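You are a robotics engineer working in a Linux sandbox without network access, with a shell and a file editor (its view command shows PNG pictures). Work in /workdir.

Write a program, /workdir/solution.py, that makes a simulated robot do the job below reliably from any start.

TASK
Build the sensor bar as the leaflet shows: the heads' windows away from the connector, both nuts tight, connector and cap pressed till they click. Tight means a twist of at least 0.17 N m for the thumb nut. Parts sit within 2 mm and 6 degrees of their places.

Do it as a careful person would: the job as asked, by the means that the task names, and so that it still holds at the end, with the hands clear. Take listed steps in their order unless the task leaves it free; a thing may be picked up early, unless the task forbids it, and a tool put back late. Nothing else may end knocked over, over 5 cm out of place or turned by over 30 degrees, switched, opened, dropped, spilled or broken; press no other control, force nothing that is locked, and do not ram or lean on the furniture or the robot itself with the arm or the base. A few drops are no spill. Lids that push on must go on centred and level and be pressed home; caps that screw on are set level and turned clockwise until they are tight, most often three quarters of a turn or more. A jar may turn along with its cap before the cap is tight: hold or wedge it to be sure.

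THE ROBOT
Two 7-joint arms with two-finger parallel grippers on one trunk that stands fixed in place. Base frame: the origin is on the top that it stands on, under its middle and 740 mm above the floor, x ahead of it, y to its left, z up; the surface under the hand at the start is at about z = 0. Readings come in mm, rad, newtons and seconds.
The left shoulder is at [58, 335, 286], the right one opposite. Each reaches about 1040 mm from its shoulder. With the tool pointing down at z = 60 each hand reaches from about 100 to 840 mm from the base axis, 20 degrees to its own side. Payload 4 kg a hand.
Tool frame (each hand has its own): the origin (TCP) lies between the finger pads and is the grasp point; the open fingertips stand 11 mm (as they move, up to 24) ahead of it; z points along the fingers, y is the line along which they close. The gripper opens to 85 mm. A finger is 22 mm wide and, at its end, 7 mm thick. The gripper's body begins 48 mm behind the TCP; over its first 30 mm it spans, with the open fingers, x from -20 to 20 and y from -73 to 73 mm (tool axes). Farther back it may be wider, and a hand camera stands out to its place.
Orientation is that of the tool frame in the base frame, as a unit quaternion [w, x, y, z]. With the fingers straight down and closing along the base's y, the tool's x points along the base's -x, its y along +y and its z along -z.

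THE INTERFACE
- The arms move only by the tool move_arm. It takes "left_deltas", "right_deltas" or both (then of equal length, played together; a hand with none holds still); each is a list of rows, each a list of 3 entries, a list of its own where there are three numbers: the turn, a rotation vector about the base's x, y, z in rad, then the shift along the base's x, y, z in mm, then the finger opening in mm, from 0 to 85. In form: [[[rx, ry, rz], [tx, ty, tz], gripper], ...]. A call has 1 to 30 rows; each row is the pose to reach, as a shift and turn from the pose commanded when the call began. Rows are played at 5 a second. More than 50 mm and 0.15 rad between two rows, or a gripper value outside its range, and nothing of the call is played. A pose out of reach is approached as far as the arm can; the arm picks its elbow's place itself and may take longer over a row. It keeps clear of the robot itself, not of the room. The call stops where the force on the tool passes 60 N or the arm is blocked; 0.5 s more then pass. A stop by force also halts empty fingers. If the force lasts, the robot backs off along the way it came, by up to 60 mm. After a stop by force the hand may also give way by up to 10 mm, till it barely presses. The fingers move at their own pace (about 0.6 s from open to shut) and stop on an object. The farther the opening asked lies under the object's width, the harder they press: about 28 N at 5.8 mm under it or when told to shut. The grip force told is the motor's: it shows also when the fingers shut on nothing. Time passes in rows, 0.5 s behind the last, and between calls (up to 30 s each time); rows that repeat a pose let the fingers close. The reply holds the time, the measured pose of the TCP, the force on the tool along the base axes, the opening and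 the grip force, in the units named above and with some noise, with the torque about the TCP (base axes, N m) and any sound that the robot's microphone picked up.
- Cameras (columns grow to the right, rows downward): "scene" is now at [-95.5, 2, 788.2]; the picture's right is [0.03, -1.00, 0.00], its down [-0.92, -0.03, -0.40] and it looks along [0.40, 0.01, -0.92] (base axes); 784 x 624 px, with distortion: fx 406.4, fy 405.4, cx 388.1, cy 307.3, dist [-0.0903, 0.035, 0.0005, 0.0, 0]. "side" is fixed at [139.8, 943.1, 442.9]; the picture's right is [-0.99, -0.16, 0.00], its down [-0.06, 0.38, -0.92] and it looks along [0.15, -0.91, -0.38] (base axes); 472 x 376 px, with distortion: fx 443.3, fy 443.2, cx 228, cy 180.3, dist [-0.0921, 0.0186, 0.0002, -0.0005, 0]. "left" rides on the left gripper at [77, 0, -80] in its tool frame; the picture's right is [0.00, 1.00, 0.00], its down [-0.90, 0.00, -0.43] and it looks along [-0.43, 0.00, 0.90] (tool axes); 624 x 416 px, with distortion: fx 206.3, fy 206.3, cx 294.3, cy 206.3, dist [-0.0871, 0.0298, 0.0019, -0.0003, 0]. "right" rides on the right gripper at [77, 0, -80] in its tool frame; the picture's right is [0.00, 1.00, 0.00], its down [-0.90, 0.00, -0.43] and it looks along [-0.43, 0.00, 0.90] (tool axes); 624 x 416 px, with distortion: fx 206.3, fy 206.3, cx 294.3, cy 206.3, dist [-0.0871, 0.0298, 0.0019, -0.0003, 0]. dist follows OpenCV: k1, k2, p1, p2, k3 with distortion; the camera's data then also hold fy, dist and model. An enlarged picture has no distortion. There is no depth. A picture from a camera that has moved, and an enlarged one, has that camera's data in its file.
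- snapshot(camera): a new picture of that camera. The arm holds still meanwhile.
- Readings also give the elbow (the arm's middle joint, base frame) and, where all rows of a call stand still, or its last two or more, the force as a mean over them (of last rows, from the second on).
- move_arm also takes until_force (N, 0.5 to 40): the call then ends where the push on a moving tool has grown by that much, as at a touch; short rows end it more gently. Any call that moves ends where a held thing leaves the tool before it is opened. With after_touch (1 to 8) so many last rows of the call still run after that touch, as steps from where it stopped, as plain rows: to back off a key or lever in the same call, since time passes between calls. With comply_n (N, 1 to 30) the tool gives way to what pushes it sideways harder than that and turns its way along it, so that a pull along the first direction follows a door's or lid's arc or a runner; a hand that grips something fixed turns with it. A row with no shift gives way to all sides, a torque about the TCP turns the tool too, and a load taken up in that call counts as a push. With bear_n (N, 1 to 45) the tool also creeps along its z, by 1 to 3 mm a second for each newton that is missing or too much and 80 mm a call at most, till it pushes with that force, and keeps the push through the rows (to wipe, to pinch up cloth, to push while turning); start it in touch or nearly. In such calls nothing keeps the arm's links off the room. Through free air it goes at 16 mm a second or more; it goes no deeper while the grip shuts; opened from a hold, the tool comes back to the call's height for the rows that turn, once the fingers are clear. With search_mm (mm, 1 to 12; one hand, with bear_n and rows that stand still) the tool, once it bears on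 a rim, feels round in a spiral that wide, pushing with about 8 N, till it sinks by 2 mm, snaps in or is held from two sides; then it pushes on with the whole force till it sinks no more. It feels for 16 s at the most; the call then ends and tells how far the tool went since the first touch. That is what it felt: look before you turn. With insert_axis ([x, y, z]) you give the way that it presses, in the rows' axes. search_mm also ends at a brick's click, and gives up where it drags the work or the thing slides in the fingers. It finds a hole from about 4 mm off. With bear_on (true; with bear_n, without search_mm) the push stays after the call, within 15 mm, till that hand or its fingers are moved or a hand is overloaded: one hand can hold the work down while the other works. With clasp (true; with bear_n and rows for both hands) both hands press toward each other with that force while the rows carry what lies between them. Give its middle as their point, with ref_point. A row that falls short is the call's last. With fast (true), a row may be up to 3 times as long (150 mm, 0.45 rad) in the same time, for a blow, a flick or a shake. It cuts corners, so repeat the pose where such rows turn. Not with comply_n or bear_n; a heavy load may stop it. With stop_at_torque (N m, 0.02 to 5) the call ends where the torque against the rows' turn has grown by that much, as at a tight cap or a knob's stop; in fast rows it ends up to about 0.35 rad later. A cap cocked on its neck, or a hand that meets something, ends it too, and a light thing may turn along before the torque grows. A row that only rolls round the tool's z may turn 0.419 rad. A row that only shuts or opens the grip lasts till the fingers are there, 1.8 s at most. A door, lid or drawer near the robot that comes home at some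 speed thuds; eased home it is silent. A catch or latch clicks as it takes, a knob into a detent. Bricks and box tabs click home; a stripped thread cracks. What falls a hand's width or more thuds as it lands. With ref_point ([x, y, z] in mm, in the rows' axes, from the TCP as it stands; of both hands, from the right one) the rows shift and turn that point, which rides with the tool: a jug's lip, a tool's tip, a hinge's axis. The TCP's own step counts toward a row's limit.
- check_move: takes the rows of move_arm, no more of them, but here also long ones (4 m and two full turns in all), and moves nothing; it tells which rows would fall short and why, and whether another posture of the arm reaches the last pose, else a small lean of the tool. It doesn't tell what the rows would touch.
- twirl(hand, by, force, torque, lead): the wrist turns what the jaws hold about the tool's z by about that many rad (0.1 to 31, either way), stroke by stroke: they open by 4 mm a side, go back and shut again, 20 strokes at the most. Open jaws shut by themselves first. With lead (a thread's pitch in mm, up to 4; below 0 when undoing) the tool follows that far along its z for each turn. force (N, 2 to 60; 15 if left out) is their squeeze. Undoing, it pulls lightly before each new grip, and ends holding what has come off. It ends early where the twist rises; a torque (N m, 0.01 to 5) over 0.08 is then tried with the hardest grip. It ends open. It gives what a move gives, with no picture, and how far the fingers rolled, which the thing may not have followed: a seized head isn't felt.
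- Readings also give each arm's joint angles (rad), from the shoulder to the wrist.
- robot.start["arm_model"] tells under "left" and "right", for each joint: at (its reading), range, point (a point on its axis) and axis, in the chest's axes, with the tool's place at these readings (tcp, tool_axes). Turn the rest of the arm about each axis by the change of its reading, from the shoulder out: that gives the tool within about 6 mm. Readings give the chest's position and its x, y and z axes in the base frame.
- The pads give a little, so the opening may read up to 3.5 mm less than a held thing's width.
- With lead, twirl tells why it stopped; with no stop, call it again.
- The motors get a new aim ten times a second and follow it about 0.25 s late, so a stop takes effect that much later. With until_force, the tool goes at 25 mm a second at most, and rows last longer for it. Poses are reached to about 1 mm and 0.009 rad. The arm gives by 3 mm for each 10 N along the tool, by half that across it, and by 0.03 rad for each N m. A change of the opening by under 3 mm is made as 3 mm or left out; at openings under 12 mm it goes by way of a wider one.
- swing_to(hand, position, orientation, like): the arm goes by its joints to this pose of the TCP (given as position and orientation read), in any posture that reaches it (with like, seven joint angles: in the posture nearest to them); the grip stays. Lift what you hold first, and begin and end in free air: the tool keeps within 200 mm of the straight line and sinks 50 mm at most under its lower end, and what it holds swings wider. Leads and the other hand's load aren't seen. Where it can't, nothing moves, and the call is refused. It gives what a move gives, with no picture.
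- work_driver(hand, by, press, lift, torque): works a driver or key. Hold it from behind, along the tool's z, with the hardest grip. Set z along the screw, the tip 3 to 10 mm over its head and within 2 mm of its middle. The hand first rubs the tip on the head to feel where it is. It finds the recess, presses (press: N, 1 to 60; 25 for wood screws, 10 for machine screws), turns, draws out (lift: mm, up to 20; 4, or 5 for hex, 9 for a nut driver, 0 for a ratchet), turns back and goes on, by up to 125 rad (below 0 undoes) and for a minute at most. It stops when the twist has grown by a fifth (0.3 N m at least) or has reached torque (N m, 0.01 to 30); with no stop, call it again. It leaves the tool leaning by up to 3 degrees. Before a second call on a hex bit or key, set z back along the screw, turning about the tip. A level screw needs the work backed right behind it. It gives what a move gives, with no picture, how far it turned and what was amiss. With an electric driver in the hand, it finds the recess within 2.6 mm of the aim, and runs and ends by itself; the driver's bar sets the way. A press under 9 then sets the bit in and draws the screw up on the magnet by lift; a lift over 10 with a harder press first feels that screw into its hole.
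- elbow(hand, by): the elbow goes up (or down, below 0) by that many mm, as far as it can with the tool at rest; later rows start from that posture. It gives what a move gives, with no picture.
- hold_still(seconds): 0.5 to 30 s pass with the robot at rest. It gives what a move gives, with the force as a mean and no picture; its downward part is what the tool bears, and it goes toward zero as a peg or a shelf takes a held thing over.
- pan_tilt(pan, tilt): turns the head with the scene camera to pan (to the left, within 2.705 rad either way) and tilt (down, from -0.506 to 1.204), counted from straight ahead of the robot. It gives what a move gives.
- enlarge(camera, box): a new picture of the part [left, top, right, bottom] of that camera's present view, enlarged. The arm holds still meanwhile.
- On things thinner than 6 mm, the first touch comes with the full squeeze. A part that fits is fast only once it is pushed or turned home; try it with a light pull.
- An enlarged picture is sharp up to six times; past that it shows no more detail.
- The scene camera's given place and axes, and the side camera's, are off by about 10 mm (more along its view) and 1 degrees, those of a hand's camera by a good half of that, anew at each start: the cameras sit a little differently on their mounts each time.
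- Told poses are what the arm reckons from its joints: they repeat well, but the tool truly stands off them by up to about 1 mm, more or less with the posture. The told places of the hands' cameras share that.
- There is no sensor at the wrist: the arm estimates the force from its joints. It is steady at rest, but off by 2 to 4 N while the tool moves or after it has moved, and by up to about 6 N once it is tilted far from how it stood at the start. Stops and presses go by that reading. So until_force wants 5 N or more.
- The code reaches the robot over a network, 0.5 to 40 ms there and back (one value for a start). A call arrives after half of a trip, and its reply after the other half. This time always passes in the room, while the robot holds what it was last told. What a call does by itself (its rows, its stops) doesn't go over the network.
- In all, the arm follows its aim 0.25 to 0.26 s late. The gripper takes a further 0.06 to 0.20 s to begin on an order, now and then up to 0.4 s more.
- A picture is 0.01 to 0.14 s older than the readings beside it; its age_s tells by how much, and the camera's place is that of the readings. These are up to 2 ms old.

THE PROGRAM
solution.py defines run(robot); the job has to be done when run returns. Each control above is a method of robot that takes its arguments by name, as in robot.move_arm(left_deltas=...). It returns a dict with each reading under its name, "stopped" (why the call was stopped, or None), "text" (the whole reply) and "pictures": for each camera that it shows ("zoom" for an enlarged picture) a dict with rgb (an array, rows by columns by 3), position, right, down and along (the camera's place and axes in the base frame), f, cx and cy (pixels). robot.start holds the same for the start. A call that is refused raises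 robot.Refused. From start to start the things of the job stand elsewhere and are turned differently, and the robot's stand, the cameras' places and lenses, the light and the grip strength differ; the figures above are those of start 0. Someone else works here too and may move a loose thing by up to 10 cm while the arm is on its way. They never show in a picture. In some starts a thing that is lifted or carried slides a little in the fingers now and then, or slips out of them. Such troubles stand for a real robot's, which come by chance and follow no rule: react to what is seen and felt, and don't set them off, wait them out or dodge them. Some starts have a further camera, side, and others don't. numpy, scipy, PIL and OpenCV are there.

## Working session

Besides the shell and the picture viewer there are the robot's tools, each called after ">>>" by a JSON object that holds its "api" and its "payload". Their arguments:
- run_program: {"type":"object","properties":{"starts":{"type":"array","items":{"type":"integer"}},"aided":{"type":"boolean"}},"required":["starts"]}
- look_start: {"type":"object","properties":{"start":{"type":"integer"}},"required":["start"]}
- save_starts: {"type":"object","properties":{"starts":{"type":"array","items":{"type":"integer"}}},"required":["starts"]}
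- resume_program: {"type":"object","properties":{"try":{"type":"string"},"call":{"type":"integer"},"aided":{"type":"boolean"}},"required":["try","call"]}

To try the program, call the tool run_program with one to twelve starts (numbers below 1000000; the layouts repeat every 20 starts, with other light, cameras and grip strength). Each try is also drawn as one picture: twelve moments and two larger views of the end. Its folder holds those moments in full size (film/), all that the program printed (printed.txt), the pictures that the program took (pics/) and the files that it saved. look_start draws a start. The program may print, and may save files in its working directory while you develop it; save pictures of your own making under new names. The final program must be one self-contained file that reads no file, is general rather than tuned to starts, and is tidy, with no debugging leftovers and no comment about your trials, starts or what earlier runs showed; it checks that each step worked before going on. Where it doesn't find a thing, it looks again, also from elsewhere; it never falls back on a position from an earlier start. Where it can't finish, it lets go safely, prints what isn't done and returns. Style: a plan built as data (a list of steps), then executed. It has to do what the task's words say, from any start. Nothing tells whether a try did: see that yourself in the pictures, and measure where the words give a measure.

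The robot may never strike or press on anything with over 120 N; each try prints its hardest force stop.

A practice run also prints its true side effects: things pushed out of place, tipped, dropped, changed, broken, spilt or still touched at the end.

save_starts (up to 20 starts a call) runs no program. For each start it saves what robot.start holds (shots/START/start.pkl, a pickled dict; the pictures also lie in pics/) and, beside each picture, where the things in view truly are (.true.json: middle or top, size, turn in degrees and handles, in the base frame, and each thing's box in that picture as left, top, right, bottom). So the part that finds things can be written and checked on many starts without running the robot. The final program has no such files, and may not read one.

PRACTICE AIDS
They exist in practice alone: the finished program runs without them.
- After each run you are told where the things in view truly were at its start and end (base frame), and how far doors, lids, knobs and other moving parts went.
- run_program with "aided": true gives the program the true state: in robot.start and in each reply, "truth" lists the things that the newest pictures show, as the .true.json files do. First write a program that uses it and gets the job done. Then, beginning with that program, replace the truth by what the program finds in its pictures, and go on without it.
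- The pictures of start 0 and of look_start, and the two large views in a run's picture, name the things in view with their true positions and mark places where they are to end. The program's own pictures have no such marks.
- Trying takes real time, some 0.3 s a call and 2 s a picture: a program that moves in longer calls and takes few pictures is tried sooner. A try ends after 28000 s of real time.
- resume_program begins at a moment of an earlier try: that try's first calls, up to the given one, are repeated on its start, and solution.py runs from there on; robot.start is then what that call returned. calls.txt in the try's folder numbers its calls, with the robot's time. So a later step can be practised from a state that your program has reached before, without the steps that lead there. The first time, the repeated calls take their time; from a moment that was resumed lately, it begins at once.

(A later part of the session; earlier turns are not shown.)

```bash
cd /workdir && cat src/c_vision.py src/d_kinds.py
```

```text
# ---------------------------------------------------------------- vision

class View:
    """An undistorted picture with its camera's pose, and bodies that block the sight."""

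    def __init__(self, picture, mount_error, gains=1):
        axes = np.stack([picture[name] for name in ("right", "down", "along")], 1)
        self.told = frame(picture["position"], Rotation.from_matrix(axes).as_matrix())
        self.pose = self.told @ mount_error
        self.f, self.middle = picture["f"], np.array([picture["cx"], picture["cy"]])
        self.plain = np.float32(picture["rgb"] * gains)
        grey = self.plain.mean(2, keepdims=True)
        self.rgb = grey + (self.plain - grey) * 170 / (grey + 20)       # as colourful in shadow as in light
        self.blinds = []

    def behind(self, solids):
        """This view with more bodies in the way."""
        view = copy.copy(self)
        view.blinds = self.blinds + list(solids)
        return view

    def project(self, points):
        local = (points - self.pose[:3, 3]) @ self.pose[:3, :3]
        return self.middle + self.f * local[..., :2] / np.maximum(local[..., 2:], 1)

    def shows(self, points, border=3):
        pixels = self.project(points)
        size = np.array(self.rgb.shape[1::-1])
        seen = ((pixels > border) & (pixels < size - 1 - border)).all(-1)
        for solid in self.blinds:
            if seen.any() and self.overlaps(solid, pixels[seen]):
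                seen[seen] = ~solid.hides(self.pose[:3, 3], points[seen], 1.0)
        return seen

    def overlaps(self, solid, pixels):
        outline = self.project(solid.points)
        return ((outline.min(0) < pixels.max(0) + 10) & (outline.max(0) > pixels.min(0) - 10)).all()

    def scale(self, points):
        """Pixels per mm at these points."""
        return self.f / np.maximum((points - self.pose[:3, 3]) @ self.pose[:3, 2], 1)

    def sample(self, pixels, blur=0):
        image = cv2.GaussianBlur(self.rgb, (0, 0), blur) if blur > 0.4 else self.rgb
        return cv2.remap(image, pixels.astype(np.float32), None, cv2.INTER_LINEAR,
                         borderMode=cv2.BORDER_REPLICATE)

    def flat(self, plane, half, grain):
        """The picture laid on a plane: its colours, and where they are valid."""
        a, b = np.meshgrid(*(np.arange(-int(h / grain), int(h / grain) + 1) * grain for h in half))
        points = carry(plane, np.stack([a, b, 0 * a], -1))
        coarse = points[1::3, 1::3]
        valid = np.uint8(self.shows(coarse.reshape(-1, 3), 5)).reshape(coarse.shape[:2])
        valid = cv2.resize(valid, a.shape[::-1], interpolation=cv2.INTER_NEAREST)
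        return self.sample(self.project(points), 0.4 * grain * self.scale(plane[:3, 3])), valid


def edges(shape, pose, eye, spacing, fine=False):
    """Points on the lines that an eye sees of a shape, their tangents and shades.

    Seen from the eye, a line has its inside to the left of its tangent.
    """
    eye = carry(inv(pose), eye)
    lines = shape.marks + [(line, ANY) for line, normals in shape.creases
                           if fine and (normals @ unit(eye - line[0]) > 0.1).all()]
    for solid in shape.solids:
        if solid.shade is not None:
            rays = solid.points - eye
            back = -unit(rays.mean(0))
            across = unit(np.cross(back, np.eye(3)[np.argmin(abs(back))]))
            flat = rays @ np.c_[across, np.cross(back, across)] / -(rays @ back)[:, None]
            lines.append((solid.points[ConvexHull(flat).vertices], solid.shade))
    found = []
    for line, shade in lines:
        sides = np.diff(line if len(line) == 2 else np.r_[line, line[:1]], axis=0)
        ends = np.cumsum(norm(sides, axis=1))
        count = max(2 * min(len(sides), 4), int(ends[-1] / spacing))
        along = (np.arange(count) + 0.5) * ends[-1] / count
        side = np.searchsorted(ends, along)
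        tangents = unit(sides[side])
        points = line[side] + sides[side] - tangents * (ends[side] - along)[:, None]
        found.append(np.c_[points, tangents, np.tile(shade, (count, 1))])
    found = np.concatenate(found)
    for solid in shape.solids:
        alike = solid.shade is not None and solid.shade.any() and (found[:, 6:] == solid.shade).all(1)
        ends = found[:, :3] + (found[:, :3] - eye) * np.reshape(alike, (-1, 1))
        found = found[~solid.hides(eye, ends, -0.15)]
    return carry(pose, found[:, :3]), found[:, 3:6] @ pose[:3, :3].T, found[:, 6:]


def support(agreement, length, shape):
    """What edges of this length say for a shape: like their agreement, but more edges say more."""
    return 0.3 + (agreement - 0.3) * length / shape.girth


def measure(shape, pose, view, reach):
    """Looks for a shape's edges within `reach` of where the pose puts them.

    Gives the edge points, how a shift of each moves its edge, the edges' offsets
    (mm), how clear they are (0 to 1), and the length of edge that each stands for.
    """
    spacing = np.clip(8 / view.scale(pose[:3, 3]), shape.girth / 700, shape.girth / 220)
    points, tangents, shades = edges(shape, pose, view.pose[:3, 3], spacing, view.scale(pose[:3, 3]) > 1.7)
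    seen = view.shows(points)
    points, tangents, shades = points[seen], tangents[seen], shades[seen]
    if len(points) == 0:
        return points, points, *np.zeros((3, 0))
    pixels, scale = view.project(points), view.scale(points)
    strokes = (view.project(points + 0.1 * tangents) - pixels) / 0.1
    along, length = unit(strokes), spacing * norm(strokes, axis=1) / scale
    outward = np.c_[-along[:, 1], along[:, 0]]
    pitch = np.maximum(reach * scale, 3) / 12
    steps = np.arange(-16, 17)
    comb = pixels[:, None] + outward[:, None] * (pitch[:, None] * steps)[..., None]
    profile = np.mean([view.sample(comb + along[:, None] * side) for side in (-1.5, 0, 1.5)], 0)
    width = max(1.0, 0.9 / np.median(pitch))
    fall = -2.5 * width * gaussian_filter1d(profile, width, axis=1, order=1, mode="nearest")
    contrast = np.where(shades.any(1)[:, None], (fall * shades[:, None]).sum(2), norm(fall, axis=2))
    left, mid, right = contrast[:, :-2], contrast[:, 1:-1], contrast[:, 2:]
    merit = np.where((mid >= left) & (mid > right), mid, 0) * np.exp(-(steps[1:-1] / 11) ** 2)
    best = np.arange(len(points)), merit.argmax(1)
    left, mid, right = left[best], mid[best], right[best]
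    place = steps[1:-1][best[1]] + 0.5 * (right - left) / np.maximum(2 * mid - left - right, 1e-6)
    clear = np.where(merit[best] > 0, mid ** 2 / (mid ** 2 + 12 ** 2), 0)
    slant = ((pixels - view.middle) * outward).sum(1) / view.f
    pull = np.c_[outward, -slant] @ view.pose[:3, :3].T
    return points, pull, np.where(clear > 0, place * pitch / scale, 0), clear, length


@dataclass
class Fit:
    pose: np.ndarray
    score: float            # the share of the visible edges that the pictures bear out
    support: float          # the measure for comparing poses


SCORE, SUPPORT = operator.attrgetter("score"), operator.attrgetter("support")


def fit(shape, guess, views, slack, reach=3.0, axes=np.eye(3)):
    """The pose near `guess` that lays a shape's edges on those in the pictures.

    slack: how unsure the guess is, in three shifts and three turns about `axes`.
    """
    basis = np.kron(np.eye(2), axes) * np.asarray(slack, float)
    state = np.zeros(6)
    grain = min(1 / view.scale(guess[:3, 3]) for view in views)
    least = max(0.4, 2 * grain)
    for span in np.geomspace(max(reach, least), least, 6):
        pose = nudge(guess, basis @ state)
        points, pull, offset, clear, length = map(np.concatenate, zip(
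            *(measure(shape, pose, view, span) for view in views)))
        if len(points) < 12:
            return Fit(guess, 0.0, 0.0)
        slope = np.c_[pull, np.cross(points - pose[:3, 3], pull)] @ basis
        trust = 30 * len(views) / len(points) / max(0.06, 0.3 * grain) ** 2
        step = np.zeros(6)
        for _ in range(5):
            miss = offset - slope @ step
            weight = trust * clear / (1 + (miss / (0.35 * span)) ** 2) ** 2
            step = np.linalg.solve(slope.T * weight @ slope + np.eye(6),
                                   slope.T * weight @ offset - state)
        state += step
    score = np.average(clear * (abs(offset - slope @ step) < max(0.35, grain)), weights=length)
    return Fit(nudge(guess, basis @ state), score, support(score, length.sum() / len(views) ** 0.5, shape))


def match(shape, poses, view, plane, half, grain, keep=1):
    """Slides a shape, in each of these poses, over a plane by up to `half` either way.

    Gives the best places as (support, pose).
    """
    eye = carry(inv(plane), view.pose[:3, 3])
    spacing = max(shape.girth / 60, grain)

    def cast(points):
        rays = carry(inv(plane), points) - eye
        return (eye - rays * eye[2] / rays[:, 2:])[:, :2] / grain

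    stencils = []
    for pose in poses:
        points, tangents, shades = edges(shape, pose, view.pose[:3, 3], spacing, grain < 1)
        along = (cast(points + 0.1 * tangents) - cast(points)) @ (1, 1j)
        inward = np.round(np.angle(along * 1j) / (15 * DEG)).astype(int) % 24
        stencils.append((np.round(cast(points)).astype(int), inward, shades))
    rim = max(abs(places).max() for places, _, _ in stencils) + 1
    steps = (np.array(half) / grain).astype(int)
    image, valid = view.flat(plane, (steps + rim + 0.5) * grain, grain)
    image = cv2.GaussianBlur(image, (0, 0), 0.8)
    rise = (cv2.Sobel(image, -1, 1, 0) + 1j * cv2.Sobel(image, -1, 0, 1)) * valid[..., None] / 3

    @functools.cache
    def slopes(shade):
        if any(shade):
            slope = rise @ np.float32(shade)
            return slope / np.sqrt(abs(slope) ** 2 + 10 ** 2)
        return (rise ** 2).sum(2) / ((abs(rise) ** 2).sum(2) + 10 ** 2)

    @functools.cache
    def response(shade, inward):
        angle = inward * 15 * DEG * (1 if any(shade) else 2)
        return np.float32((slopes(shade) * np.exp(-1j * angle)).real)

    wide, high = 2 * steps + 1
    scores = np.zeros((len(poses), high, wide), np.float32)
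    for score, (places, inward, shades) in zip(scores, stencils):
        for (a, b), way, shade in zip((places + rim).tolist(), inward.tolist(), shades.tolist()):
            score += response(tuple(shade), way)[b:b + high, a:a + wide]
        score[:] = support(score / len(places), len(places) * spacing, shape)
    best = scores.max(0)
    rows, columns = np.nonzero(best == maximum_filter(best, size=int(10 / grain) | 1))
    found = []
    for index in np.argsort(-best[rows, columns])[:keep]:
        b, a = rows[index], columns[index]
        slide = plane[:3, :2] @ ((a, b) - steps) * grain
        found.append((float(best[b, a]), frame(slide) @ poses[scores[:, b, a].argmax()]))
    return found



# ---------------------------------------------------------------- kinds of things

UPRIGHT, UPSIDE_DOWN = np.eye(4), turn(x=np.pi)
ON_SIDE, ON_END = turn(x=np.pi / 2), turn(y=np.pi / 2)
ROUND = [(UPRIGHT, 0), (ON_SIDE, 180), (inv(ON_SIDE), 180), (UPSIDE_DOWN, 0)]
BOXY = [(rest, 360) for rest in (UPRIGHT, UPSIDE_DOWN, ON_SIDE, inv(ON_SIDE), ON_END, inv(ON_END))]
LEANING = [(turn(x=roll * DEG) @ turn(y=pitch * DEG), 360) for roll, pitch in
           ((0, 5), (0, -5), (0, 11), (0, -11), (0, 18), (0, -18), (22, 0), (-22, 0))]
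LYING = (3, 3, 0.25, 0.003, 0.003, 0.1)     # how unsure the pose of a thing on a level is


@dataclass
class Kind:
    """What a thing looks like, how it may lie, and how it is taken."""
    shape: Shape
    rests: list             # ways to lie, each with the turn in degrees that repeats it
    level: float = 0        # the height that it is laid out at
    hold: tuple = None      # the fingertips' height on it, and its width there
    tipping: tuple = None   # the same for standing it up
    offsets: tuple = (0, 4, -4, 7, -7)      # how far off its middle the fingers may sit
    hue: float = None

    def __post_init__(self):
        self.size = np.ptp(self.shape.points, axis=0).max()
        self.middle = (self.shape.points.min(0) + self.shape.points.max(0)) / 2
        self.repeat = self.rests[0][1]
        self.long = bool(self.size > 100)

    def lying(self, rest):
        """A resting pose with the middle over the origin and the lowest point on it."""
        x, y, _ = carry(rest, self.middle)
        return shift(-x, -y, -carry(rest, self.shape.points)[:, 2].min()) @ rest

    def poses(self, rest, grain):
        step = min(15, 4 * grain / self.size / DEG)
        return [turn(z=yaw * DEG) @ self.lying(rest[0]) for yaw in np.arange(0, max(rest[1], 1), step)]


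def lens_kind(shade, hue):
    return Kind(lens_shape(shade), ROUND, hold=(9.1, 13), tipping=(-3.3, 16), hue=hue)


KINDS = {
    "baffle": Kind(BAFFLE, [(UPRIGHT, 180)] + LEANING[::2], hold=(4, 40), offsets=(0, 12, -12, 24, -24)),
    "board": Kind(BOARD, [(UPRIGHT, 360)] + LEANING, 12, hold=(2.6, 26), offsets=(0, 12, -12)),
    "cover": Kind(COVER, [(UPRIGHT, 180)] + LEANING[::2], 12, hold=(1, 40), offsets=(0, 12, -12)),
    "tray": Kind(TRAY, [(UPRIGHT, 360)]),
    "head": Kind(HEAD, BOXY, 19, hold=(4.5, 13), tipping=(-1, 13)),
    "red lens": lens_kind(RED, 0),
    "green lens": lens_kind(GREEN, 143),
    "yellow lens": lens_kind(YELLOW, 53),
    "purple lens": lens_kind(PURPLE, 261),
    "nut": Kind(NUT, ROUND[:2], hold=(6, 24), tipping=(0.6, 24), offsets=(0,), hue=39),
    "cap": Kind(CAP, ROUND, hold=(2, 17), tipping=(0.6, 17), hue=25),
    "connector": Kind(CONNECTOR, ROUND, hold=(14.2, 12), tipping=(14.7, 12)),
}


@dataclass(eq=False)
class Thing:
    """A loose thing, where it was last seen, and the tool poses that have failed on it."""
    name: str
    pose: np.ndarray
    failed: list = field(default_factory=list)

    @property
    def kind(self):
        return KINDS[self.name]

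    @property
    def shape(self):
        return self.kind.shape.moved(self.pose)

    @property
    def middle(self):
        return carry(self.pose, self.kind.middle)

    @property
    def level(self):
        return self.shape.points[:, 2].min()

    @property
    def upright(self):
        return self.pose[2, 2] > 0.7


def has_hue(colours, hue):
    hsv = cv2.cvtColor(colours / 255, cv2.COLOR_RGB2HSV)
    return (hsv[..., 1] > 0.3) & (abs((hsv[..., 0] - hue + 180) % 360 - 180) < 8)


def coloured(kind, pose, view):
    """Whether the picture has the thing's own colour inside its outline."""
    points = edges(kind.shape, pose, view.pose[:3, 3], 2)[0]
    points = 0.7 * points + 0.3 * carry(pose, kind.middle)
    points = points[view.shows(points)]
    columns, rows = np.round(view.project(points)).astype(int).T
    return len(points) > 0 and has_hue(view.plain[None, rows, columns], kind.hue).mean() > 0.5


def spot(kind, view, place, half, level, rests, keep):
    """Rough poses of a kind of thing at this level, within `half` of a place, with scores."""
    if kind.hue is not None and has_hue(view.plain[::2, ::2], kind.hue).sum() < 10:
        return []
    grain = 3.0 if kind.long else 1.5 if max(half) > 20 else 0.7
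    floor = shift(place[0], place[1], level)
    plane = floor @ shift(z=kind.middle[2])
    found = []
    for rest in rests:
        poses = [floor @ pose for pose in kind.poses(rest, grain)]
        found += match(kind.shape, poses, view, plane, half, grain, keep)
    return [(score, pose) for score, pose in found
            if score > 0.3 and view.shows(carry(pose, [kind.middle]))[0]
            and (kind.hue is None or coloured(kind, pose, view))]


def refine(thing, views, reach=4):
    """The fit of a thing as it is thought to lie or, if that is clearly better, tilted or raised."""
    plain = fit(thing.kind.shape, thing.pose, views, LYING, reach)
    free = fit(thing.kind.shape, plain.pose, views, (4, 4, 4, 0.12, 0.12, 0.1), reach + 2 * thing.kind.long)
    lifted = np.array([replace(thing, pose=found.pose).shape.points[:, 2] for found in (plain, free)])
    lifted = lifted[1] - lifted[0]
    possible = -1.5 < replace(thing, pose=free.pose).level - thing.level < 5 and 2 < abs(lifted).max() < 15
    return free if possible and free.score > 0.45 and free.support > 1.15 * plain.support else plain


def confirm(kind, rough, views, count=1):
    """The best few fits among rough poses, each for a thing of its own."""
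    fits = []
    for score, pose in sorted(rough, key=lambda item: -item[0])[:4 * count + 4]:
        seeing = [view for view in views if view.shows(carry(pose, kind.shape.points)).mean() > 0.3]
        if seeing:
            found = fit(kind.shape, pose, seeing, (3, 3, 0.5, 0, 0, 0.1), 5 if kind.long else 2.5)
            found.pose[2, 3] = pose[2, 3]
            found.support = (score + found.support) / 2 + 0.03 * (pose[2, 2] > 0.7)
            fits.append(found)
    best = []
    for found in sorted(fits, key=SUPPORT, reverse=True):
        middle = carry(found.pose, kind.middle)
        if found.support > 0.42 and all(norm(middle - carry(other.pose, kind.middle)) > 12 for other in best):
            best.append(found)
    return best[:count]
```

```bash
cd /workdir && cat src/e_arm.py src/f_room.py
```

```text
# ---------------------------------------------------------------- arms

DOWN = turn(y=np.pi)
LOOK = 25.5 * DEG
CAMERA = frame((77, 0, -80), [[0, -np.cos(LOOK), -np.sin(LOOK)], [1, 0, 0],
                              [0, -np.sin(LOOK), np.cos(LOOK)]])
WRIST = 309.5           # from the wrist's bend to the TCP
FINGER = 11             # half a finger's width
OPEN = 85
GIVE = 0.4              # how far the arm gives for each newton along the fingers


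def fingertip(opening):
    """How far the fingertips stand ahead of the TCP at this opening."""
    return 0.97 * np.sqrt(57.15 ** 2 - (opening / 2 - 4.9) ** 2) - 30.95


def hand_solids(opening):
    """Fingers, links and palm in the tool's frame."""
    tip, gap = fingertip(opening), opening / 2
    solids = [slab(76, 86, -150, -58)]
    for side in (-1, 1):
        finger = [(FINGER, gap, tip), (FINGER, gap + 7, tip), (FINGER, gap + 14, tip - 9),
                  (FINGER, gap + 14, tip - 40), (FINGER, gap, tip - 40)]
        links = [(14, gap, tip - 38), (14, gap + 32, tip - 41), (20, 73, -62), (20, 4, -75),
                 (20, gap, tip - 50)]
        solids += [Solid([(x * half, side * y, z) for half, y, z in corners for x in (-1, 1)])
                   for corners in (finger, links)]
    return solids


@functools.lru_cache(64)
def hand_points(opening):
    """Points on the hand's skin in the tool's frame, and the room that each needs."""
    tip, gap = fingertip(opening), opening / 2
    fingers = [(x, side * (gap + y), tip - back) for side in (-1, 1) for x in np.linspace(-11, 11, 5)
               for y, back in ((0, 0), (3.5, 0), (7, 0), (0, 9), (13, 9), (0, 22), (13, 22), (13, 36))]
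    links = [(x, side * y, z) for side in (-1, 1) for x in (-15, 0, 15)
             for y, z in ((gap + 16, tip - 40), (gap + 31, tip - 43), (72, -60))]
    body = [circle(45, z, corners=10) for z in (-75, -120, -170, -220)]
    boxes = [oblong(34, 30, z, 86)[::2] for z in (-75, -112)] + [
        oblong(26, 40, z, -50)[::2] for z in (-72, -120)] + [oblong(30, 90, -155, 58)[::2]]
    rest = np.concatenate([links] + body + boxes)
    return np.r_[fingers, rest], np.r_[np.full(len(fingers), 0.6), np.full(len(rest), 5.0)]


def skin(shape):
    """Points on the box around a shape."""
    low, high = shape.points.min(0), shape.points.max(0)
    return np.array(list(itertools.product(*(
        np.linspace(a, b, int((b - a) / 25) + 2) for a, b in zip(low, high)))))


def above(point, yaw, lean=0):
    """The tool at a point, pointing down, its camera toward yaw + 180 degrees and raised by lean."""
    return frame(point) @ turn(z=yaw) @ DOWN @ turn(y=lean)


class Arm:
    """One arm with its hand and camera."""

    def __init__(self, robot, side):
        self.robot, self.side = robot, side
        self.outward = 1 if side == "left" else -1
        model = robot.start["arm_model"][side]
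        chest = frame(robot.start["chest position"], np.transpose(robot.start["chest axes"]))
        self.zero = np.array(model["at"])
        self.limits = np.array(model["range"]) + (0.1, -0.1)
        self.limits[3] = 0.3, model["range"][3][1] - 0.05
        self.pivots = carry(chest, model["point"])
        self.hinges = unit(np.array(model["axis"]) @ chest[:3, :3].T)
        self.end = chest @ frame(model["tcp"], np.transpose(model["tool_axes"]))
        self.foot = self.pivots[0] * (1, 1, 0)
        self.mount_error = np.eye(4)
        self.bar = None             # the bar's pose by this arm's reckoning
        self.gains = 1              # the camera's colour balance
        self.load = None            # the thing in the fingers, with its pose in the tool's frame
        self.held = 0               # the opening that the load was taken with
        self.taken = None           # the load's pose as it was taken, or has slid to
        self.lean = 0               # the lean with which the tool is to set it down
        self.clicked = False        # whether something has been heard to snap in
        self.bias = np.zeros(3)     # from the told TCP to where the camera's data put it
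        self.order = OPEN           # the opening that was last asked for
        self.read(robot.start)
        self.aim = self.pose        # the pose that was last asked for

    # kinematics

    def chain(self, joints):
        """The joints' places and axes, and the tool's pose, at these angles."""
        axes, place = np.eye(3), np.zeros(3)
        pivots, hinges = np.empty((7, 3)), np.empty((7, 3))
        for i, angle in enumerate(joints - self.zero):
            pivots[i], hinges[i] = axes @ self.pivots[i] + place, axes @ self.hinges[i]
            axes = axes @ rotation(self.hinges[i] * angle)
            place = pivots[i] - axes @ self.pivots[i]
        return pivots, hinges, frame(place, axes) @ self.end

    def solve(self, pose, seed):
        """Joint angles near the seed, with its elbow roll, that reach a pose; or None."""
        joints, free = np.array(seed, float), [0, 1, 3, 4, 5, 6]
        for _ in range(25):
            pivots, hinges, tool = self.chain(joints)
            miss = between(tool, pose) * (1, 1, 1, 300, 300, 300)
            if norm(miss) < 0.2:
                inside = (joints > self.limits[:, 0]) & (joints < self.limits[:, 1])
                return joints if inside.all() and abs(joints[5]) > 0.2 else None
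            slope = np.c_[np.cross(hinges, tool[:3, 3] - pivots), 300 * hinges][free]
            step = np.linalg.solve(slope @ slope.T + 25 * np.eye(6), slope @ miss)
            joints[free] += step / max(1, 1.5 * abs(step[:5]).max())
            joints = (joints + np.pi) % (2 * np.pi) - np.pi
        return None

    def postures(self, pose):
        """Joint angles that reach a pose with the elbow up and the wrist not turned over."""
        reach = carry(pose, (0, 0, -WRIST)) - self.foot - (0, 0, 286)
        if not 238 < norm(reach) < 728:
            return
        bend = np.arccos((reach @ reach - 421 ** 2 - 314 ** 2) / (2 * 421 * 314))
        lean = np.arccos(reach[2] / norm(reach)) - np.arcsin(314 * np.sin(bend) / norm(reach))
        swing = -self.outward * np.arctan2(reach[1], reach[0])
        for roll in (0, -0.5, 0.5, -1, 1):
            joints = self.solve(pose, [swing + roll / 2, lean, roll, bend, 0, 1, 0])
            if joints is not None and abs(joints[4]) < 1.8:
                yield joints

    def effort(self, joints):
        """How far a posture is from the present one, and from a plain one."""
        return norm((joints - self.joints) * (1, 1, 1, 1, 1, 1, 0.3)) + abs(joints[2])

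    def links(self, joints):
        """Balls along the arm from the shoulder to the wrist, as x, y, z, radius."""
        pivots, _, tool = self.chain(joints)
        corners = [pivots[1], pivots[3], pivots[5], carry(tool, (0, 0, -200))]
        line = np.concatenate([np.linspace(a, b, n, endpoint=False)
                               for a, b, n in zip(corners, corners[1:], (8, 7, 3))])
        return np.c_[line, np.r_[75, 68, np.full(5, 58), 62, 65, np.full(6, 52), 58, 50, 48]], tool

    def outline(self):
        """Points on the hand and its load in the tool's frame, and the room that each needs."""
        points, room = hand_points(self.opening)
        if self.load:
            load = skin(self.load.shape)
            points, room = np.r_[points, load], np.r_[room, np.full(len(load), 2.0)]
        return points, room

    # motion

    def ask(self, control, **arguments):
        try:
            return control(**arguments)
        except self.robot.Refused as why:
            raise NoWay(f"the robot has refused: {why}") from None

    def read(self, reply):
        w, x, y, z = reply[self.side + "_orientation"]
        self.pose = frame(self.bias + reply[self.side + "_position"],
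                          Rotation.from_quat([x, y, z, w]).as_matrix())
        self.joints = np.array(reply[self.side + "_joint angles"])
        self.opening = reply[self.side + "_opening"]
        self.squeeze = reply[self.side + "_grasp_force"]
        self.force = np.array(reply[self.side + "_force"])
        self.stopped, self.text = reply["stopped"], reply["text"]
        self.clicked |= bool(re.search(r"heard:.*(snap|click)", self.text))

    def feel_load(self):
        if self.load and self.opening < self.held - 4:
            raise Trouble(f"the {self.load.name} has slipped out of the fingers")

    def play(self, steps, **how):
        """Plays steps from the aim; tells whether they ran to their end."""
        rows = [[list(step[3:]), list(step[:3]), float(self.order)] for step in steps]
        self.read(self.ask(self.robot.move_arm, **{self.side + "_deltas": rows}, **how))
        last = steps[-1]
        if self.stopped and "row's line" in self.stopped and norm(last[:3]) > 0:
            last = last * (between(self.aim, self.pose)[:3] @ last[:3]) / (last[:3] @ last[:3])
        self.aim = nudge(self.aim, last)
        miss = between(self.aim, self.pose)
        if norm(miss[:3]) > 3 or norm(miss[3:]) > 0.03:
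            self.aim = self.pose
        elif not how:
            self.aim = nudge(self.aim, 0.3 * miss)
        self.feel_load()
        return not self.stopped

    def slide(self, pose, pace=30, **how):
        """Moves straight to a pose, `pace` mm a row; tells whether it got there."""
        step = between(self.aim, pose)
        count = int(np.clip(np.ceil(norm(step[:3]) / pace), 1, 28))
        count = max(count, int(np.ceil(norm(step[3:]) / 0.12)))
        steps = [step * (i + 1) / count for i in range(count)]
        return self.play(steps + [step], **how) and apart(self.pose, pose) < 4

    def go(self, pose, pace=30, **how):
        if not (self.slide(pose, pace, **how) or not self.stopped and self.slide(pose, pace, **how)):
            raise Trouble(f"the {self.side} hand stopped short: {self.stopped}")

    def bear(self, force, **how):
        """Presses along the fingers with this force, then eases off."""
        self.play([np.zeros(6)] * 2, bear_n=force, **how)
        self.aim = self.pose @ shift(z=GIVE * max(0, -self.force @ self.pose[:3, 2] - 2))
        self.slide(self.pose)

    def grip(self, opening):
        self.order = opening
        self.play([np.zeros(6)] * 2)

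    def twirl(self, torque):
        """Turns the load clockwise, stroke by stroke; tells whether the twist has reached this torque."""
        self.read(self.ask(self.robot.twirl, hand=self.side, by=20, force=15, torque=torque, lead=PITCH))
        self.aim, self.order = self.pose, self.opening
        return "rose to the torque" in (self.stopped or "")

    def swings(self, postures):
        """Goes through these postures; tells whether the robot had a way to each."""
        for joints in postures:
            pose = self.chain(joints)[2]
            x, y, z, w = Rotation.from_matrix(pose[:3, :3]).as_quat()
            try:
                self.read(self.ask(self.robot.swing_to, hand=self.side, position=list(pose[:3, 3]),
                                   orientation=[w, x, y, z], like=list(joints)))
            except NoWay:
                return False
            self.aim = self.pose
            self.feel_load()
            if self.stopped:
                raise Trouble(f"the {self.side} arm was stopped: {self.stopped}")
        return True

    # pictures

    def look(self, points):
        """An enlarged picture of these points."""
        box = box_around(self.robot.start["pictures"][self.side],
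                         self.pose @ CAMERA @ self.mount_error, points)
        view = View(self.ask(self.robot.enlarge, camera=self.side, box=box)["pictures"]["zoom"],
                    self.mount_error, self.gains)
        view.tool = view.told @ inv(CAMERA)
        change = 0.5 * (view.tool[:3, 3] - self.pose[:3, 3])
        self.bias = self.bias + change
        self.pose, self.aim = frame(change) @ self.pose, frame(change) @ self.aim
        view.blinds = [solid.moved(view.tool) for solid in hand_solids(self.opening)]
        return view


def box_around(lens, camera, points):
    """The part of a camera's plain picture that shows these points."""
    size = np.array(lens["rgb"].shape[1::-1])
    local = carry(inv(camera), points)
    flat = np.clip(local[:, :2] / np.maximum(local[:, 2:], 1), -1.7, 1.7)
    square = np.minimum((flat ** 2).sum(1, keepdims=True), 3.5)
    k1, k2 = lens.get("dist", (0, 0))[:2]
    pixels = flat * (1 + k1 * square + k2 * square ** 2) * lens["f"] + (lens["cx"], lens["cy"])
    low = np.clip(pixels.min(0) - 4, 0, size - 40)
    high = np.clip(pixels.max(0) + 4, low + 10, size)
    grow = np.maximum(size / 7 - (high - low), 0) / 2
    return [int(edge) for edge in np.r_[np.maximum(low - grow, 0), np.minimum(high + grow, size)]]


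# ---------------------------------------------------------------- room to move

def balls(start, end, radius):
    count = int(norm(np.subtract(end, start)) / 30) + 2
    return np.c_[np.linspace(start, end, count), np.full(count, radius)]


MAST = np.r_[balls((0, 0, 0), (0, 0, 140), 46), balls((10, 0, 130), (50, 0, 130), 32),
             balls((0, 0, 150), (-200, 0, 760), 40), balls((-110, 0, 810), (-110, 0, 830), 110)]
PARTITION = 740         # nothing of the robot goes farther ahead than this
LOOSE = 34              # no loose thing reaches this high, wherever it is put

# Ways to bow a path: not at all, outward, inward, and round the arm's foot either way.
BOWS = np.array([(0, 0, 0, 0, 0, 0, 0), (0, 0.2, 0, -0.45, 0, 0.25, 0), (0, -0.2, 0, 0.4, 0, -0.2, 0),
                 (0.25, 0, 0, 0, 0, 0, 0), (-0.25, 0, 0, 0, 0, 0, 0)])


class Room:
    """What one arm has to keep clear of: the bench, things on it, and the robot."""

    def __init__(self, arm, other, others_joints, solids):
        self.arm, self.solids = arm, solids
        self.bounds = np.array([[s.points.min(0), s.points.max(0)] for s in solids]).reshape(-1, 2, 3)
        links, tool = other.links(others_joints)
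        hand = balls(tool[:3, 3], carry(tool, (0, 0, -200)), 95)
        self.others = np.r_[MAST, balls(other.foot, other.foot + (0, 0, 240), 50), links, hand]
        self.column = balls(arm.foot, arm.foot + (0, 0, 240), 50)

    def gap(self, points, room):
        """How much the tightest of these points has to spare."""
        spare = np.minimum(points[:, 2], PARTITION - points[:, 0])
        near = ((self.bounds[:, 0] < points.max(0) + 15) & (self.bounds[:, 1] > points.min(0) - 15))
        for index in np.nonzero(near.all(1))[0]:
            spare = np.minimum(spare, self.solids[index].distance(points))
        return (spare - room).min()

    def spare(self, joints, hand, air=0):
        """The room to spare in a posture; `air` is kept on top between hand and things."""
        links, tool = self.arm.links(joints)
        points = carry(tool, hand[0])
        dots = np.c_[points[::2], np.zeros(len(points[::2]))]

        def apart_from(mine, theirs):
            return (norm(mine[:, None, :3] - theirs[:, :3], axis=2) - mine[:, 3:] - theirs[:, 3]).min()

        robot = min(apart_from(np.r_[links[2:], dots], self.others),
                    apart_from(np.r_[links[13:], dots], np.r_[self.column, links[:4]]))
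        return min(robot - 8, self.gap(points, hand[1] + air), self.gap(links[:, :3], links[:, 3] + 15))

    def route(self, start, goal, hand):
        """Postures that lead from start to goal with room to spare all the way; or None."""
        floor = min(0, self.spare(start, hand, 12) - 1, self.spare(goal, hand, 12) - 1)
        detours = sorted(itertools.product((0, -0.15, -0.3, -0.5, -0.8), (0, -0.25, 0.25, -0.5, 0.5, -0.9)),
                         key=norm)
        for lean, bend in detours:
            aside = np.array([0, lean, 0, bend, 0, -lean - bend, 0])
            stops = [start + (goal - start) * share + aside for share in (0.15, 0.85)]
            stops = [np.clip(stop, *self.arm.limits.T) for stop in stops] if aside.any() else []
            stops = [start] + stops + [goal]
            if all(self.spare(joints, hand, 12) > floor for a, b in zip(stops, stops[1:])
                   for joints in np.linspace(a, b, int(norm(b - a) / 0.07) + 2)[1:]):
                return [hop for a, b in zip(stops, stops[1:]) for hop in self.hops(a, b)]
        return None

    def lowest(self, pose, hand, air):
        """The pose at the least height at which the hand has this much air all round."""
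        pose = shift(z=max(air + 3, LOOSE) - carry(pose, hand[0])[:, 2].min()) @ pose
        while pose[2, 3] < 300 and self.gap(carry(pose, hand[0]), hand[1] + air) < 0:
            pose = shift(z=5) @ pose
        return pose

    def skim(self, start, goal, bow, hand, air):
        """Postures from over start to over goal that keep the hand low over the bench; or None.

        bow: what is added to the joint angles halfway.
        """
        def way(count):
            return np.linspace(start, goal, count) + np.outer(np.sin(np.linspace(0, np.pi, count)), bow)

        track = [carry(self.arm.chain(joints)[2], hand[0]) for joints in way(7)]
        line = way(4 * int(norm(np.diff(track, axis=0), axis=2).max(1).sum() / 130) + 5)
        poses = [self.lowest(self.arm.chain(joints)[2], hand, air) for joints in line]
        heights = maximum_filter([pose[2, 3] for pose in poses], 7, mode="nearest")
        stops = [self.arm.solve(shift(z=height - pose[2, 3]) @ pose, joints)
                 for joints, pose, height in list(zip(line, poses, heights))[::4]]
        if any(stop is None for stop in stops):
            return None
        floor = min(0, self.spare(stops[0], hand, air / 2) - 1)
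        clear = all(self.spare(joints, hand, air / 2) > floor
                    for a, b in zip(stops, stops[1:]) for joints in np.linspace(a, b, 5))
        return stops if clear else None

    def hops(self, start, goal):
        """Splits a way in joint space into hops that each run nearly straight."""
        middle = (start + goal) / 2
        a, m, b = (self.arm.chain(joints)[2][:3, 3] for joints in (start, middle, goal))
        if norm(m - (a + b) / 2) < 90 and m[2] > min(a[2], b[2]) - 25:
            return [goal]
        return self.hops(start, middle) + self.hops(middle, goal)


def rest_posture(arm):
    """Folded out to its own side, where it hides nothing and is in no one's way."""
    return np.array([-1.95, 0.3, 0, 1.75, 0, np.pi - 2.05, 0.4 * arm.outward])
```

```bash
cd /workdir && cat src/g_bench.py
```

```text
# ---------------------------------------------------------------- the bench and what is on it

def hand_eye(views, sightings, guess):
    """A camera's mount error, the pose of the jig that it saw, and how well they agree (mm).

    sightings: for each view, the jig's pose as it was seen there.
    """
    marks = oblong(256, 56, 17, 15)[::2]

    def unpack(state):
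        return nudge(np.eye(4), state[:6]), nudge(guess, np.r_[state[6:8], 0, 0, 0, state[8]])

    def misses(state):
        mount, pose = unpack(state)
        found = []
        for view, seen in zip(views, sightings):
            a, b = (carry(inv(camera) @ thing, marks) for camera, thing in
                    ((view.told @ mount, pose), (view.pose, seen)))
            found.append(a[:, :2] - b[:, :2] * a[:, 2:] / b[:, 2:])
        return np.r_[np.ravel(found), state[:6] * (0.02, 0.02, 0.02, 10, 10, 10)]

    best = least_squares(misses, np.zeros(9), loss="soft_l1", f_scale=0.4)
    return *unpack(best.x), np.sqrt(np.mean(best.fun[:-6] ** 2))


def jig_turned(jig, yaw, z=0):
    return jig @ shift(15, 0, z) @ turn(z=yaw * DEG) @ shift(-15)


def solve_mount(views, jig):
    """A camera's mount error and the jig's pose, from several views of the jig."""
    poses = [jig_turned(jig, yaw, z) for yaw in (-3, -1.5, 0, 1.5, 3) for z in range(-30, 31, 5)]
    rough = [match(JIG, poses, view, jig @ shift(15, 0, 15), (44, 44), 2)[0][1] for view in views]
    for reach in (5, 2):
        fits = [fit(JIG, pose, [view], (5, 5, 5, 0.03, 0.03, 0.03), reach) for pose, view in zip(rough, views)]
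        good = [(view, found.pose) for view, found in zip(views, fits) if found.score > 0.55]
        if len(good) < 4:
            raise Trouble("the jig isn't seen well enough")
        mount, jig, miss = hand_eye(*zip(*good), jig)
        for view in views:
            view.pose = view.told @ mount
        jig = max((jig, jig_turned(jig, 180)), key=lambda pose: fit(JIG, pose, views, LYING, 1).score)
        rough = [jig] * len(views)
    if miss > 1:
        raise Trouble("the views of the jig disagree")
    return mount, jig


def area(place, half, low=0, high=1):
    return slab(2 * half[0], 2 * half[1], low, high, x=place[0], y=place[1]).points


def around(shape, margin):
    """The corners of a box with this margin around a shape."""
    low, high = shape.points.min(0), shape.points.max(0)
    return area((low + high) / 2, (high - low) / 2 + margin, low[2], high[2] + margin / 2)


# Views of the jig for a hand's camera: the place along the bar, height, yaw and lean.
CALIBRATION = [(15, 150, 0, 0), (-25, 170, 90, 0), (95, 130, 0, 0), (15, 170, 0, 25),
               (-65, 130, 0, 0), (55, 170, -90, 0)]
# How far from upright a camera looks at a thing, with the tool's lean: the best first.
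FACING = [[(30, 0)], [(30, -20), (25, 20)], [(40, -35), (12, 35)], [(50, -45), (-25, 55)]]
# Places to look down on an arm's half of the bench from: ahead, and outward from the bar.
SWEEP = [(200, 150), (460, 150), (460, 450), (200, 450)]
BY_THE_MAST = [(30, 220)]
LIKELY, SURE = 0.45, 0.62       # how much support it takes to believe in a thing


class Bench:
    """The robot at its bench, with what it knows of the things there."""

    def __init__(self, robot):
        self.robot = robot
        self.arms = [Arm(robot, "left"), Arm(robot, "right")]
        self.parked = set()
        self.leaflet = [slab(300, 2000, 0, 270, x=720)]     # anywhere at the back, till it is seen
        self.racks = []
        self.bar = None             # the bar's pose
        self.done = []              # the steps whose parts are in place
        self.things = []            # all that is loose, the last handled first
        self.lost = {}              # where a thing that has gone was last known to be

    def to_do(self):
        return [step for step in PLAN if step not in self.done]

    def built(self, but=None):
        """The jig with all that is in place, in the bar's frame."""
        return sum((step.shape for step in self.done if step is not but), JIG)

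    def solids(self, but=None):
        built = [] if self.bar is None else self.built().moved(self.bar).solids
        return self.leaflet + self.racks + built + [
            solid for thing in self.things if thing is not but for solid in thing.shape.solids]

    # getting about

    def other(self, arm):
        return self.arms[1 - self.arms.index(arm)]

    def room(self, arm, but=None):
        """The room that an arm has while the other one is parked."""
        other = self.other(arm)
        return Room(arm, other, rest_posture(other), self.solids(but))

    def follow(self, arm, goals):
        """Takes the arm to the first of these postures that it has a free way to."""
        other, hand = self.other(arm), arm.outline()
        room = Room(arm, other, other.joints, self.solids())
        for index, goal in enumerate(goals):
            route = goal is not None and room.spare(goal, hand) > 0 and room.route(arm.joints, goal, hand)
            if route and arm.swings(route):
                return index
        raise NoWay(f"the {arm.side} arm finds no free way")

    def park(self, arm):
        if arm not in self.parked:
            self.follow(arm, [rest_posture(arm)])
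            self.parked.add(arm)

    def enter(self, arm, goals):
        """Parks the other arm, then goes to one of these postures; tells to which."""
        if goals:
            self.park(self.other(arm))
            self.parked.discard(arm)
        return self.follow(arm, goals)

    def travel(self, arm, poses):
        """Takes the tool to whichever of these poses is the easiest to reach."""
        goals = [joints for pose in poses for joints in itertools.islice(arm.postures(pose), 2)]
        self.enter(arm, sorted(goals, key=arm.effort))

    def convey(self, arm, goals):
        """Carries the load low over the bench to over one of these postures; tells to which."""
        room, hand, air = self.room(arm), arm.outline(), 12 + 0.05 * arm.load.kind.size
        ways = []
        for bow, (index, goal) in itertools.product(BOWS, enumerate(goals)):
            stops = room.skim(arm.joints, goal, bow, hand, air)
            if stops:
                heights = [arm.chain(joints)[2][2, 3] for joints in stops]
                ways.append((max(heights) + 5 * len(stops), heights[0], stops[1:], index))
                if max(heights) < 125:
                    break
        if ways:
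            _, height, stops, index = min(ways, key=operator.itemgetter(0))
            arm.go(shift(z=height - arm.pose[2, 3]) @ arm.aim, 15)
            if arm.swings(stops):
                return index
        arm.go(room.lowest(arm.aim, hand, 50), 15)
        return self.follow(arm, [arm.solve(room.lowest(arm.chain(goal)[2], hand, 50), goal) for goal in goals])

    def nearest_arms(self, place):
        return sorted(self.arms, key=lambda arm: abs(norm(place[:2] - arm.foot[:2]) - 400)
                      + 80 * (arm in self.parked))

    def face(self, place, distance, side=0):
        """Brings a hand's camera to look at a place aslant, from a side where nothing hides it."""
        solids = self.solids()
        while any(solid.distance(place[None])[0] < 0 for solid in solids):
            place = place + (0, 0, 5)
        solids = [solid for solid in solids if solid.distance(place[None])[0] > 12]
        for angles, arm in itertools.product(FACING, self.nearest_arms(place)):
            poses = []
            for yaw, (slant, lean) in itertools.product(np.arange(0, 360, 45) + 20 * side, angles):
                eye = place + carry(turn(z=yaw * DEG) @ turn(y=-slant * DEG), (0, 0, distance))
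                if not any(solid.hides(eye, place[None], 8)[0] for solid in solids):
                    poses.append(above(eye, yaw * DEG, lean * DEG) @ frame(-CAMERA[:3, 3]))
            with contextlib.suppress(NoWay):
                self.travel(arm, poses)
                return arm
        raise NoWay("no camera gets there")

    # the first look round

    def find_jig(self):
        """Finds the jig and the leaflet, roughly, with the head's camera."""
        for arm in self.arms:
            self.park(arm)
        for pan in (0, 0.3, -0.3, 0.6, -0.6):
            self.robot.pan_tilt(pan=pan, tilt=1.16)
            lens = self.robot.snapshot(camera="scene")["pictures"]["scene"]
            box = box_around(lens, View(lens, np.eye(4)).told, area((425, 425 * pan), (275, 550), 0, 270))
            view = View(self.robot.enlarge(camera="scene", box=box)["pictures"]["zoom"], np.eye(4))
            poses = [jig_turned(shift(315), yaw) for yaw in range(-180, 180, 5)]
            jig = max((fit(JIG, pose, [view], (9, 9, 9, 0.02, 0.02, 0.05), 8) for _, pose in
                       match(JIG, poses, view, shift(330, 0, 15), (200, 550), 4, keep=3)), key=SCORE)
            leaflet = max((fit(LEAFLET, shift(x, jig.pose[1, 3] + y) @ turn(z=-90 * DEG), [view],
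                               (60, 60, 5, 0.01, 0.01, 0.2), 60)
                           for x in (470, 540) for y in range(-300, 301, 50)), key=SCORE)
            if jig.score > 0.6 and leaflet.score > 0.55:
                self.bar, self.sheet = flattened(jig.pose), flattened(leaflet.pose)
                self.leaflet = LEAFLET.moved(shift(-10) @ self.sheet).solids
                return
        raise Trouble("the jig and the leaflet aren't found")

    def calibrate(self, arm, rise):
        """Measures how a hand's camera sits, and its colour cast, on the jig."""
        views, arm.gains, arm.mount_error = [], 1, np.eye(4)
        for along, height, yaw, lean in CALIBRATION:
            with contextlib.suppress(NoWay):
                self.travel(arm, [above(carry(self.bar, (along, 0, height + rise)),
                                        heading(self.bar) + (yaw + 90) * DEG, lean * DEG)])
                views.append(arm.look(carry(self.bar, area((15, 0), (165, 65), 0, 20))))
        arm.mount_error, arm.bar = solve_mount(views, self.bar)
        self.bar = arm.bar
        arm.gains = MAT / np.median([np.median(view.plain.reshape(-1, 3), 0) for view in views], 0)

    def sweep(self, arm, places, aside):
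        """Views from above of this arm's half of the bench, each with the place it looks at."""
        views = []
        for x, y in places:
            place = np.array([x + aside, self.bar[1, 3] + (y + aside) * arm.outward])
            with contextlib.suppress(NoWay):
                self.travel(arm, [above((*place, 350), (yaw + aside) * DEG) for yaw in (0, 180)])
                views.append((arm.look(area(place, (170, 200))), place))
        return views

    def survey(self, aside):
        """Finds the jig, gets to know the hands' cameras, and finds all that is laid out."""
        self.find_jig()
        views = []
        for arm in self.arms:
            persist(functools.partial(self.calibrate, arm), (0, 25, 50))
            views += self.sweep(arm, SWEEP, aside)
        found = fit(LEAFLET, self.sheet, [view for view, _ in views], (20, 20, 1, 0.005, 0.005, 0.1), 40)
        if found.score > 0.6:
            self.leaflet = LEAFLET.moved(found.pose).solids
        for name, kind in KINDS.items():
            count = max(1, sum(step.name == name for step in PLAN))
            rests = kind.rests[:1] if kind.repeat else kind.rests
            for thing in self.search(name, views, (190, 280), [kind.level], rests, count):
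                self.things.append(thing)
                if kind.long and kind.level:
                    self.racks += RACK.moved(thing.pose @ shift(kind.middle[0])).solids

    # keeping track

    def could_lie(self, thing, solids):
        """Whether a thing is in a seat of its own, or else lies on something and within nothing."""
        if any(apart(self.bar @ step.seat, thing.pose) < 8 for step in PLAN if step.name == thing.name):
            return True
        under = skin(thing.shape) * (1, 1, 0) + (0, 0, thing.level - 1)
        borne = min(abs(thing.level), abs(thing.level - thing.kind.level)) < 1 or any(
            solid.distance(under).min() < 0 for solid in solids)
        return borne and all(solid.distance(thing.middle[None])[0] > 0 for solid in solids)

    def search(self, name, views, half, levels, rests, count=1, but=None):
        """The likeliest things of a kind in these pictures, of those that aren't known yet."""
        kind, solids = KINDS[name], self.solids(but)
        views = [(view.behind(solids), place) for view, place in views]
        rough = [(score, pose) for (view, place), level in itertools.product(views, levels)
                 for score, pose in spot(kind, view, place, half, level, rests, count + 1)
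                 if self.could_lie(Thing(name, pose), solids)]
        return [Thing(name, found.pose) for found in confirm(kind, rough, [view for view, _ in views], count)]

    def levels_near(self, name, place, half):
        """The heights that a thing may have come to lie at, near a place."""
        levels = {0} | {step.seat[2, 3] for step in PLAN
                        if step.name == name and apart(self.bar, frame(place)) < half + 140}
        for solid in self.solids():
            top = solid.points[:, 2].max()
            if solid.distance(np.array([[*place[:2], top]]))[0] < half and np.ptp(solid.points[:, :2], axis=0).max() > 60:
                levels.add(round(top))
        return [level for level in sorted(levels) if level < 60 and level - 1 not in levels]

    def evidence(self, thing, pose, view):
        found = fit(thing.kind.shape, pose, [view.behind(self.solids(thing))], LYING, 4)
        return found.support if found.score > 0.35 else 0

    def update(self, thing, view, anew=False):
        """Finds a thing in a view, where it was or nearby; gives the support that it has there."""
        kind, place, best = thing.kind, thing.middle, self.evidence(thing, thing.pose, view)

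        def look(half, levels, rests, need):
            for found in self.search(thing.name, [(view, place)], (half, half), levels, rests, but=thing):
                evidence = self.evidence(thing, found.pose, view)
                if evidence > need:
                    thing.pose = found.pose
                    return evidence
            return best

        if anew or best < LIKELY:
            best = look(9, [thing.level], kind.rests[:1] if kind.long else kind.rests, max(best - 0.1, LIKELY))
        if best < LIKELY:
            best = look(130, self.levels_near(thing.name, place, 130), kind.rests, max(best + 0.15, LIKELY))
        return best

    def examine(self, thing, side):
        """Looks at a thing and its neighbours; gives the support that it has from close by."""
        try:
            arm = self.face(thing.middle, 280 if thing.kind.long else 210, side)
        except NoWay:
            return 0
        wide = arm.look(around(thing.shape, 130))
        for other in sorted(self.things, key=lambda other: -other.kind.size):
            points = other.shape.points
            near = min(solid.distance(points).min() for solid in thing.shape.solids) < 110
            if other is not thing and near and wide.behind(self.solids(other)).shows(points).mean() > 0.4:
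                self.update(other, wide)
        self.update(thing, wide)
        close = arm.look(around(thing.shape, 14))
        evidence = self.update(thing, close, anew=True)
        found = refine(thing, [close.behind(self.solids(thing))])
        if evidence > LIKELY and (angle_between(found.pose, thing.pose) > 2 * DEG or apart(found.pose, thing.pose) > 2):
            thing.pose = found.pose
        return evidence

    def seek(self, name, side):
        """What might be a thing that has gone: first round its last place, then all over the bench."""
        kind, place = KINDS[name], self.lost.get(name)
        if place is not None:
            with contextlib.suppress(NoWay):
                view = self.face(place * (1, 1, 0), 300, side).look(area(place, (170, 170)))
                levels = self.levels_near(name, place, 170)
                yield from self.search(name, [(view, place)], (170, 170), levels, kind.rests, 2)
        views = [view for arm in self.arms for view in self.sweep(arm, SWEEP + BY_THE_MAST, 30 * side)]
        for levels in {0, kind.level}, self.levels_near(name, self.bar[:3, 3], 1000):
            yield from self.search(name, views, (190, 280), levels, kind.rests, 3)

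    def locate(self, name):
        """A thing of this kind, freshly seen from close by."""
        known = [thing for thing in self.things if thing.name == name]
        if len(known) >= sum(step.name == name for step in self.to_do()):
            thing, failures = known[0], len(known[0].failed)
            self.lost[name] = thing.middle
            if any(self.examine(thing, side + failures) > (SURE if failures > 1 else LIKELY) for side in (0, 1)):
                return thing
            self.things.remove(thing)
        for side, need in enumerate((SURE, LIKELY)):
            for thing in self.seek(name, side):
                if self.examine(thing, side) > need:
                    self.things.insert(0, thing)
                    return thing
        raise Trouble(f"no {name} is found")
```

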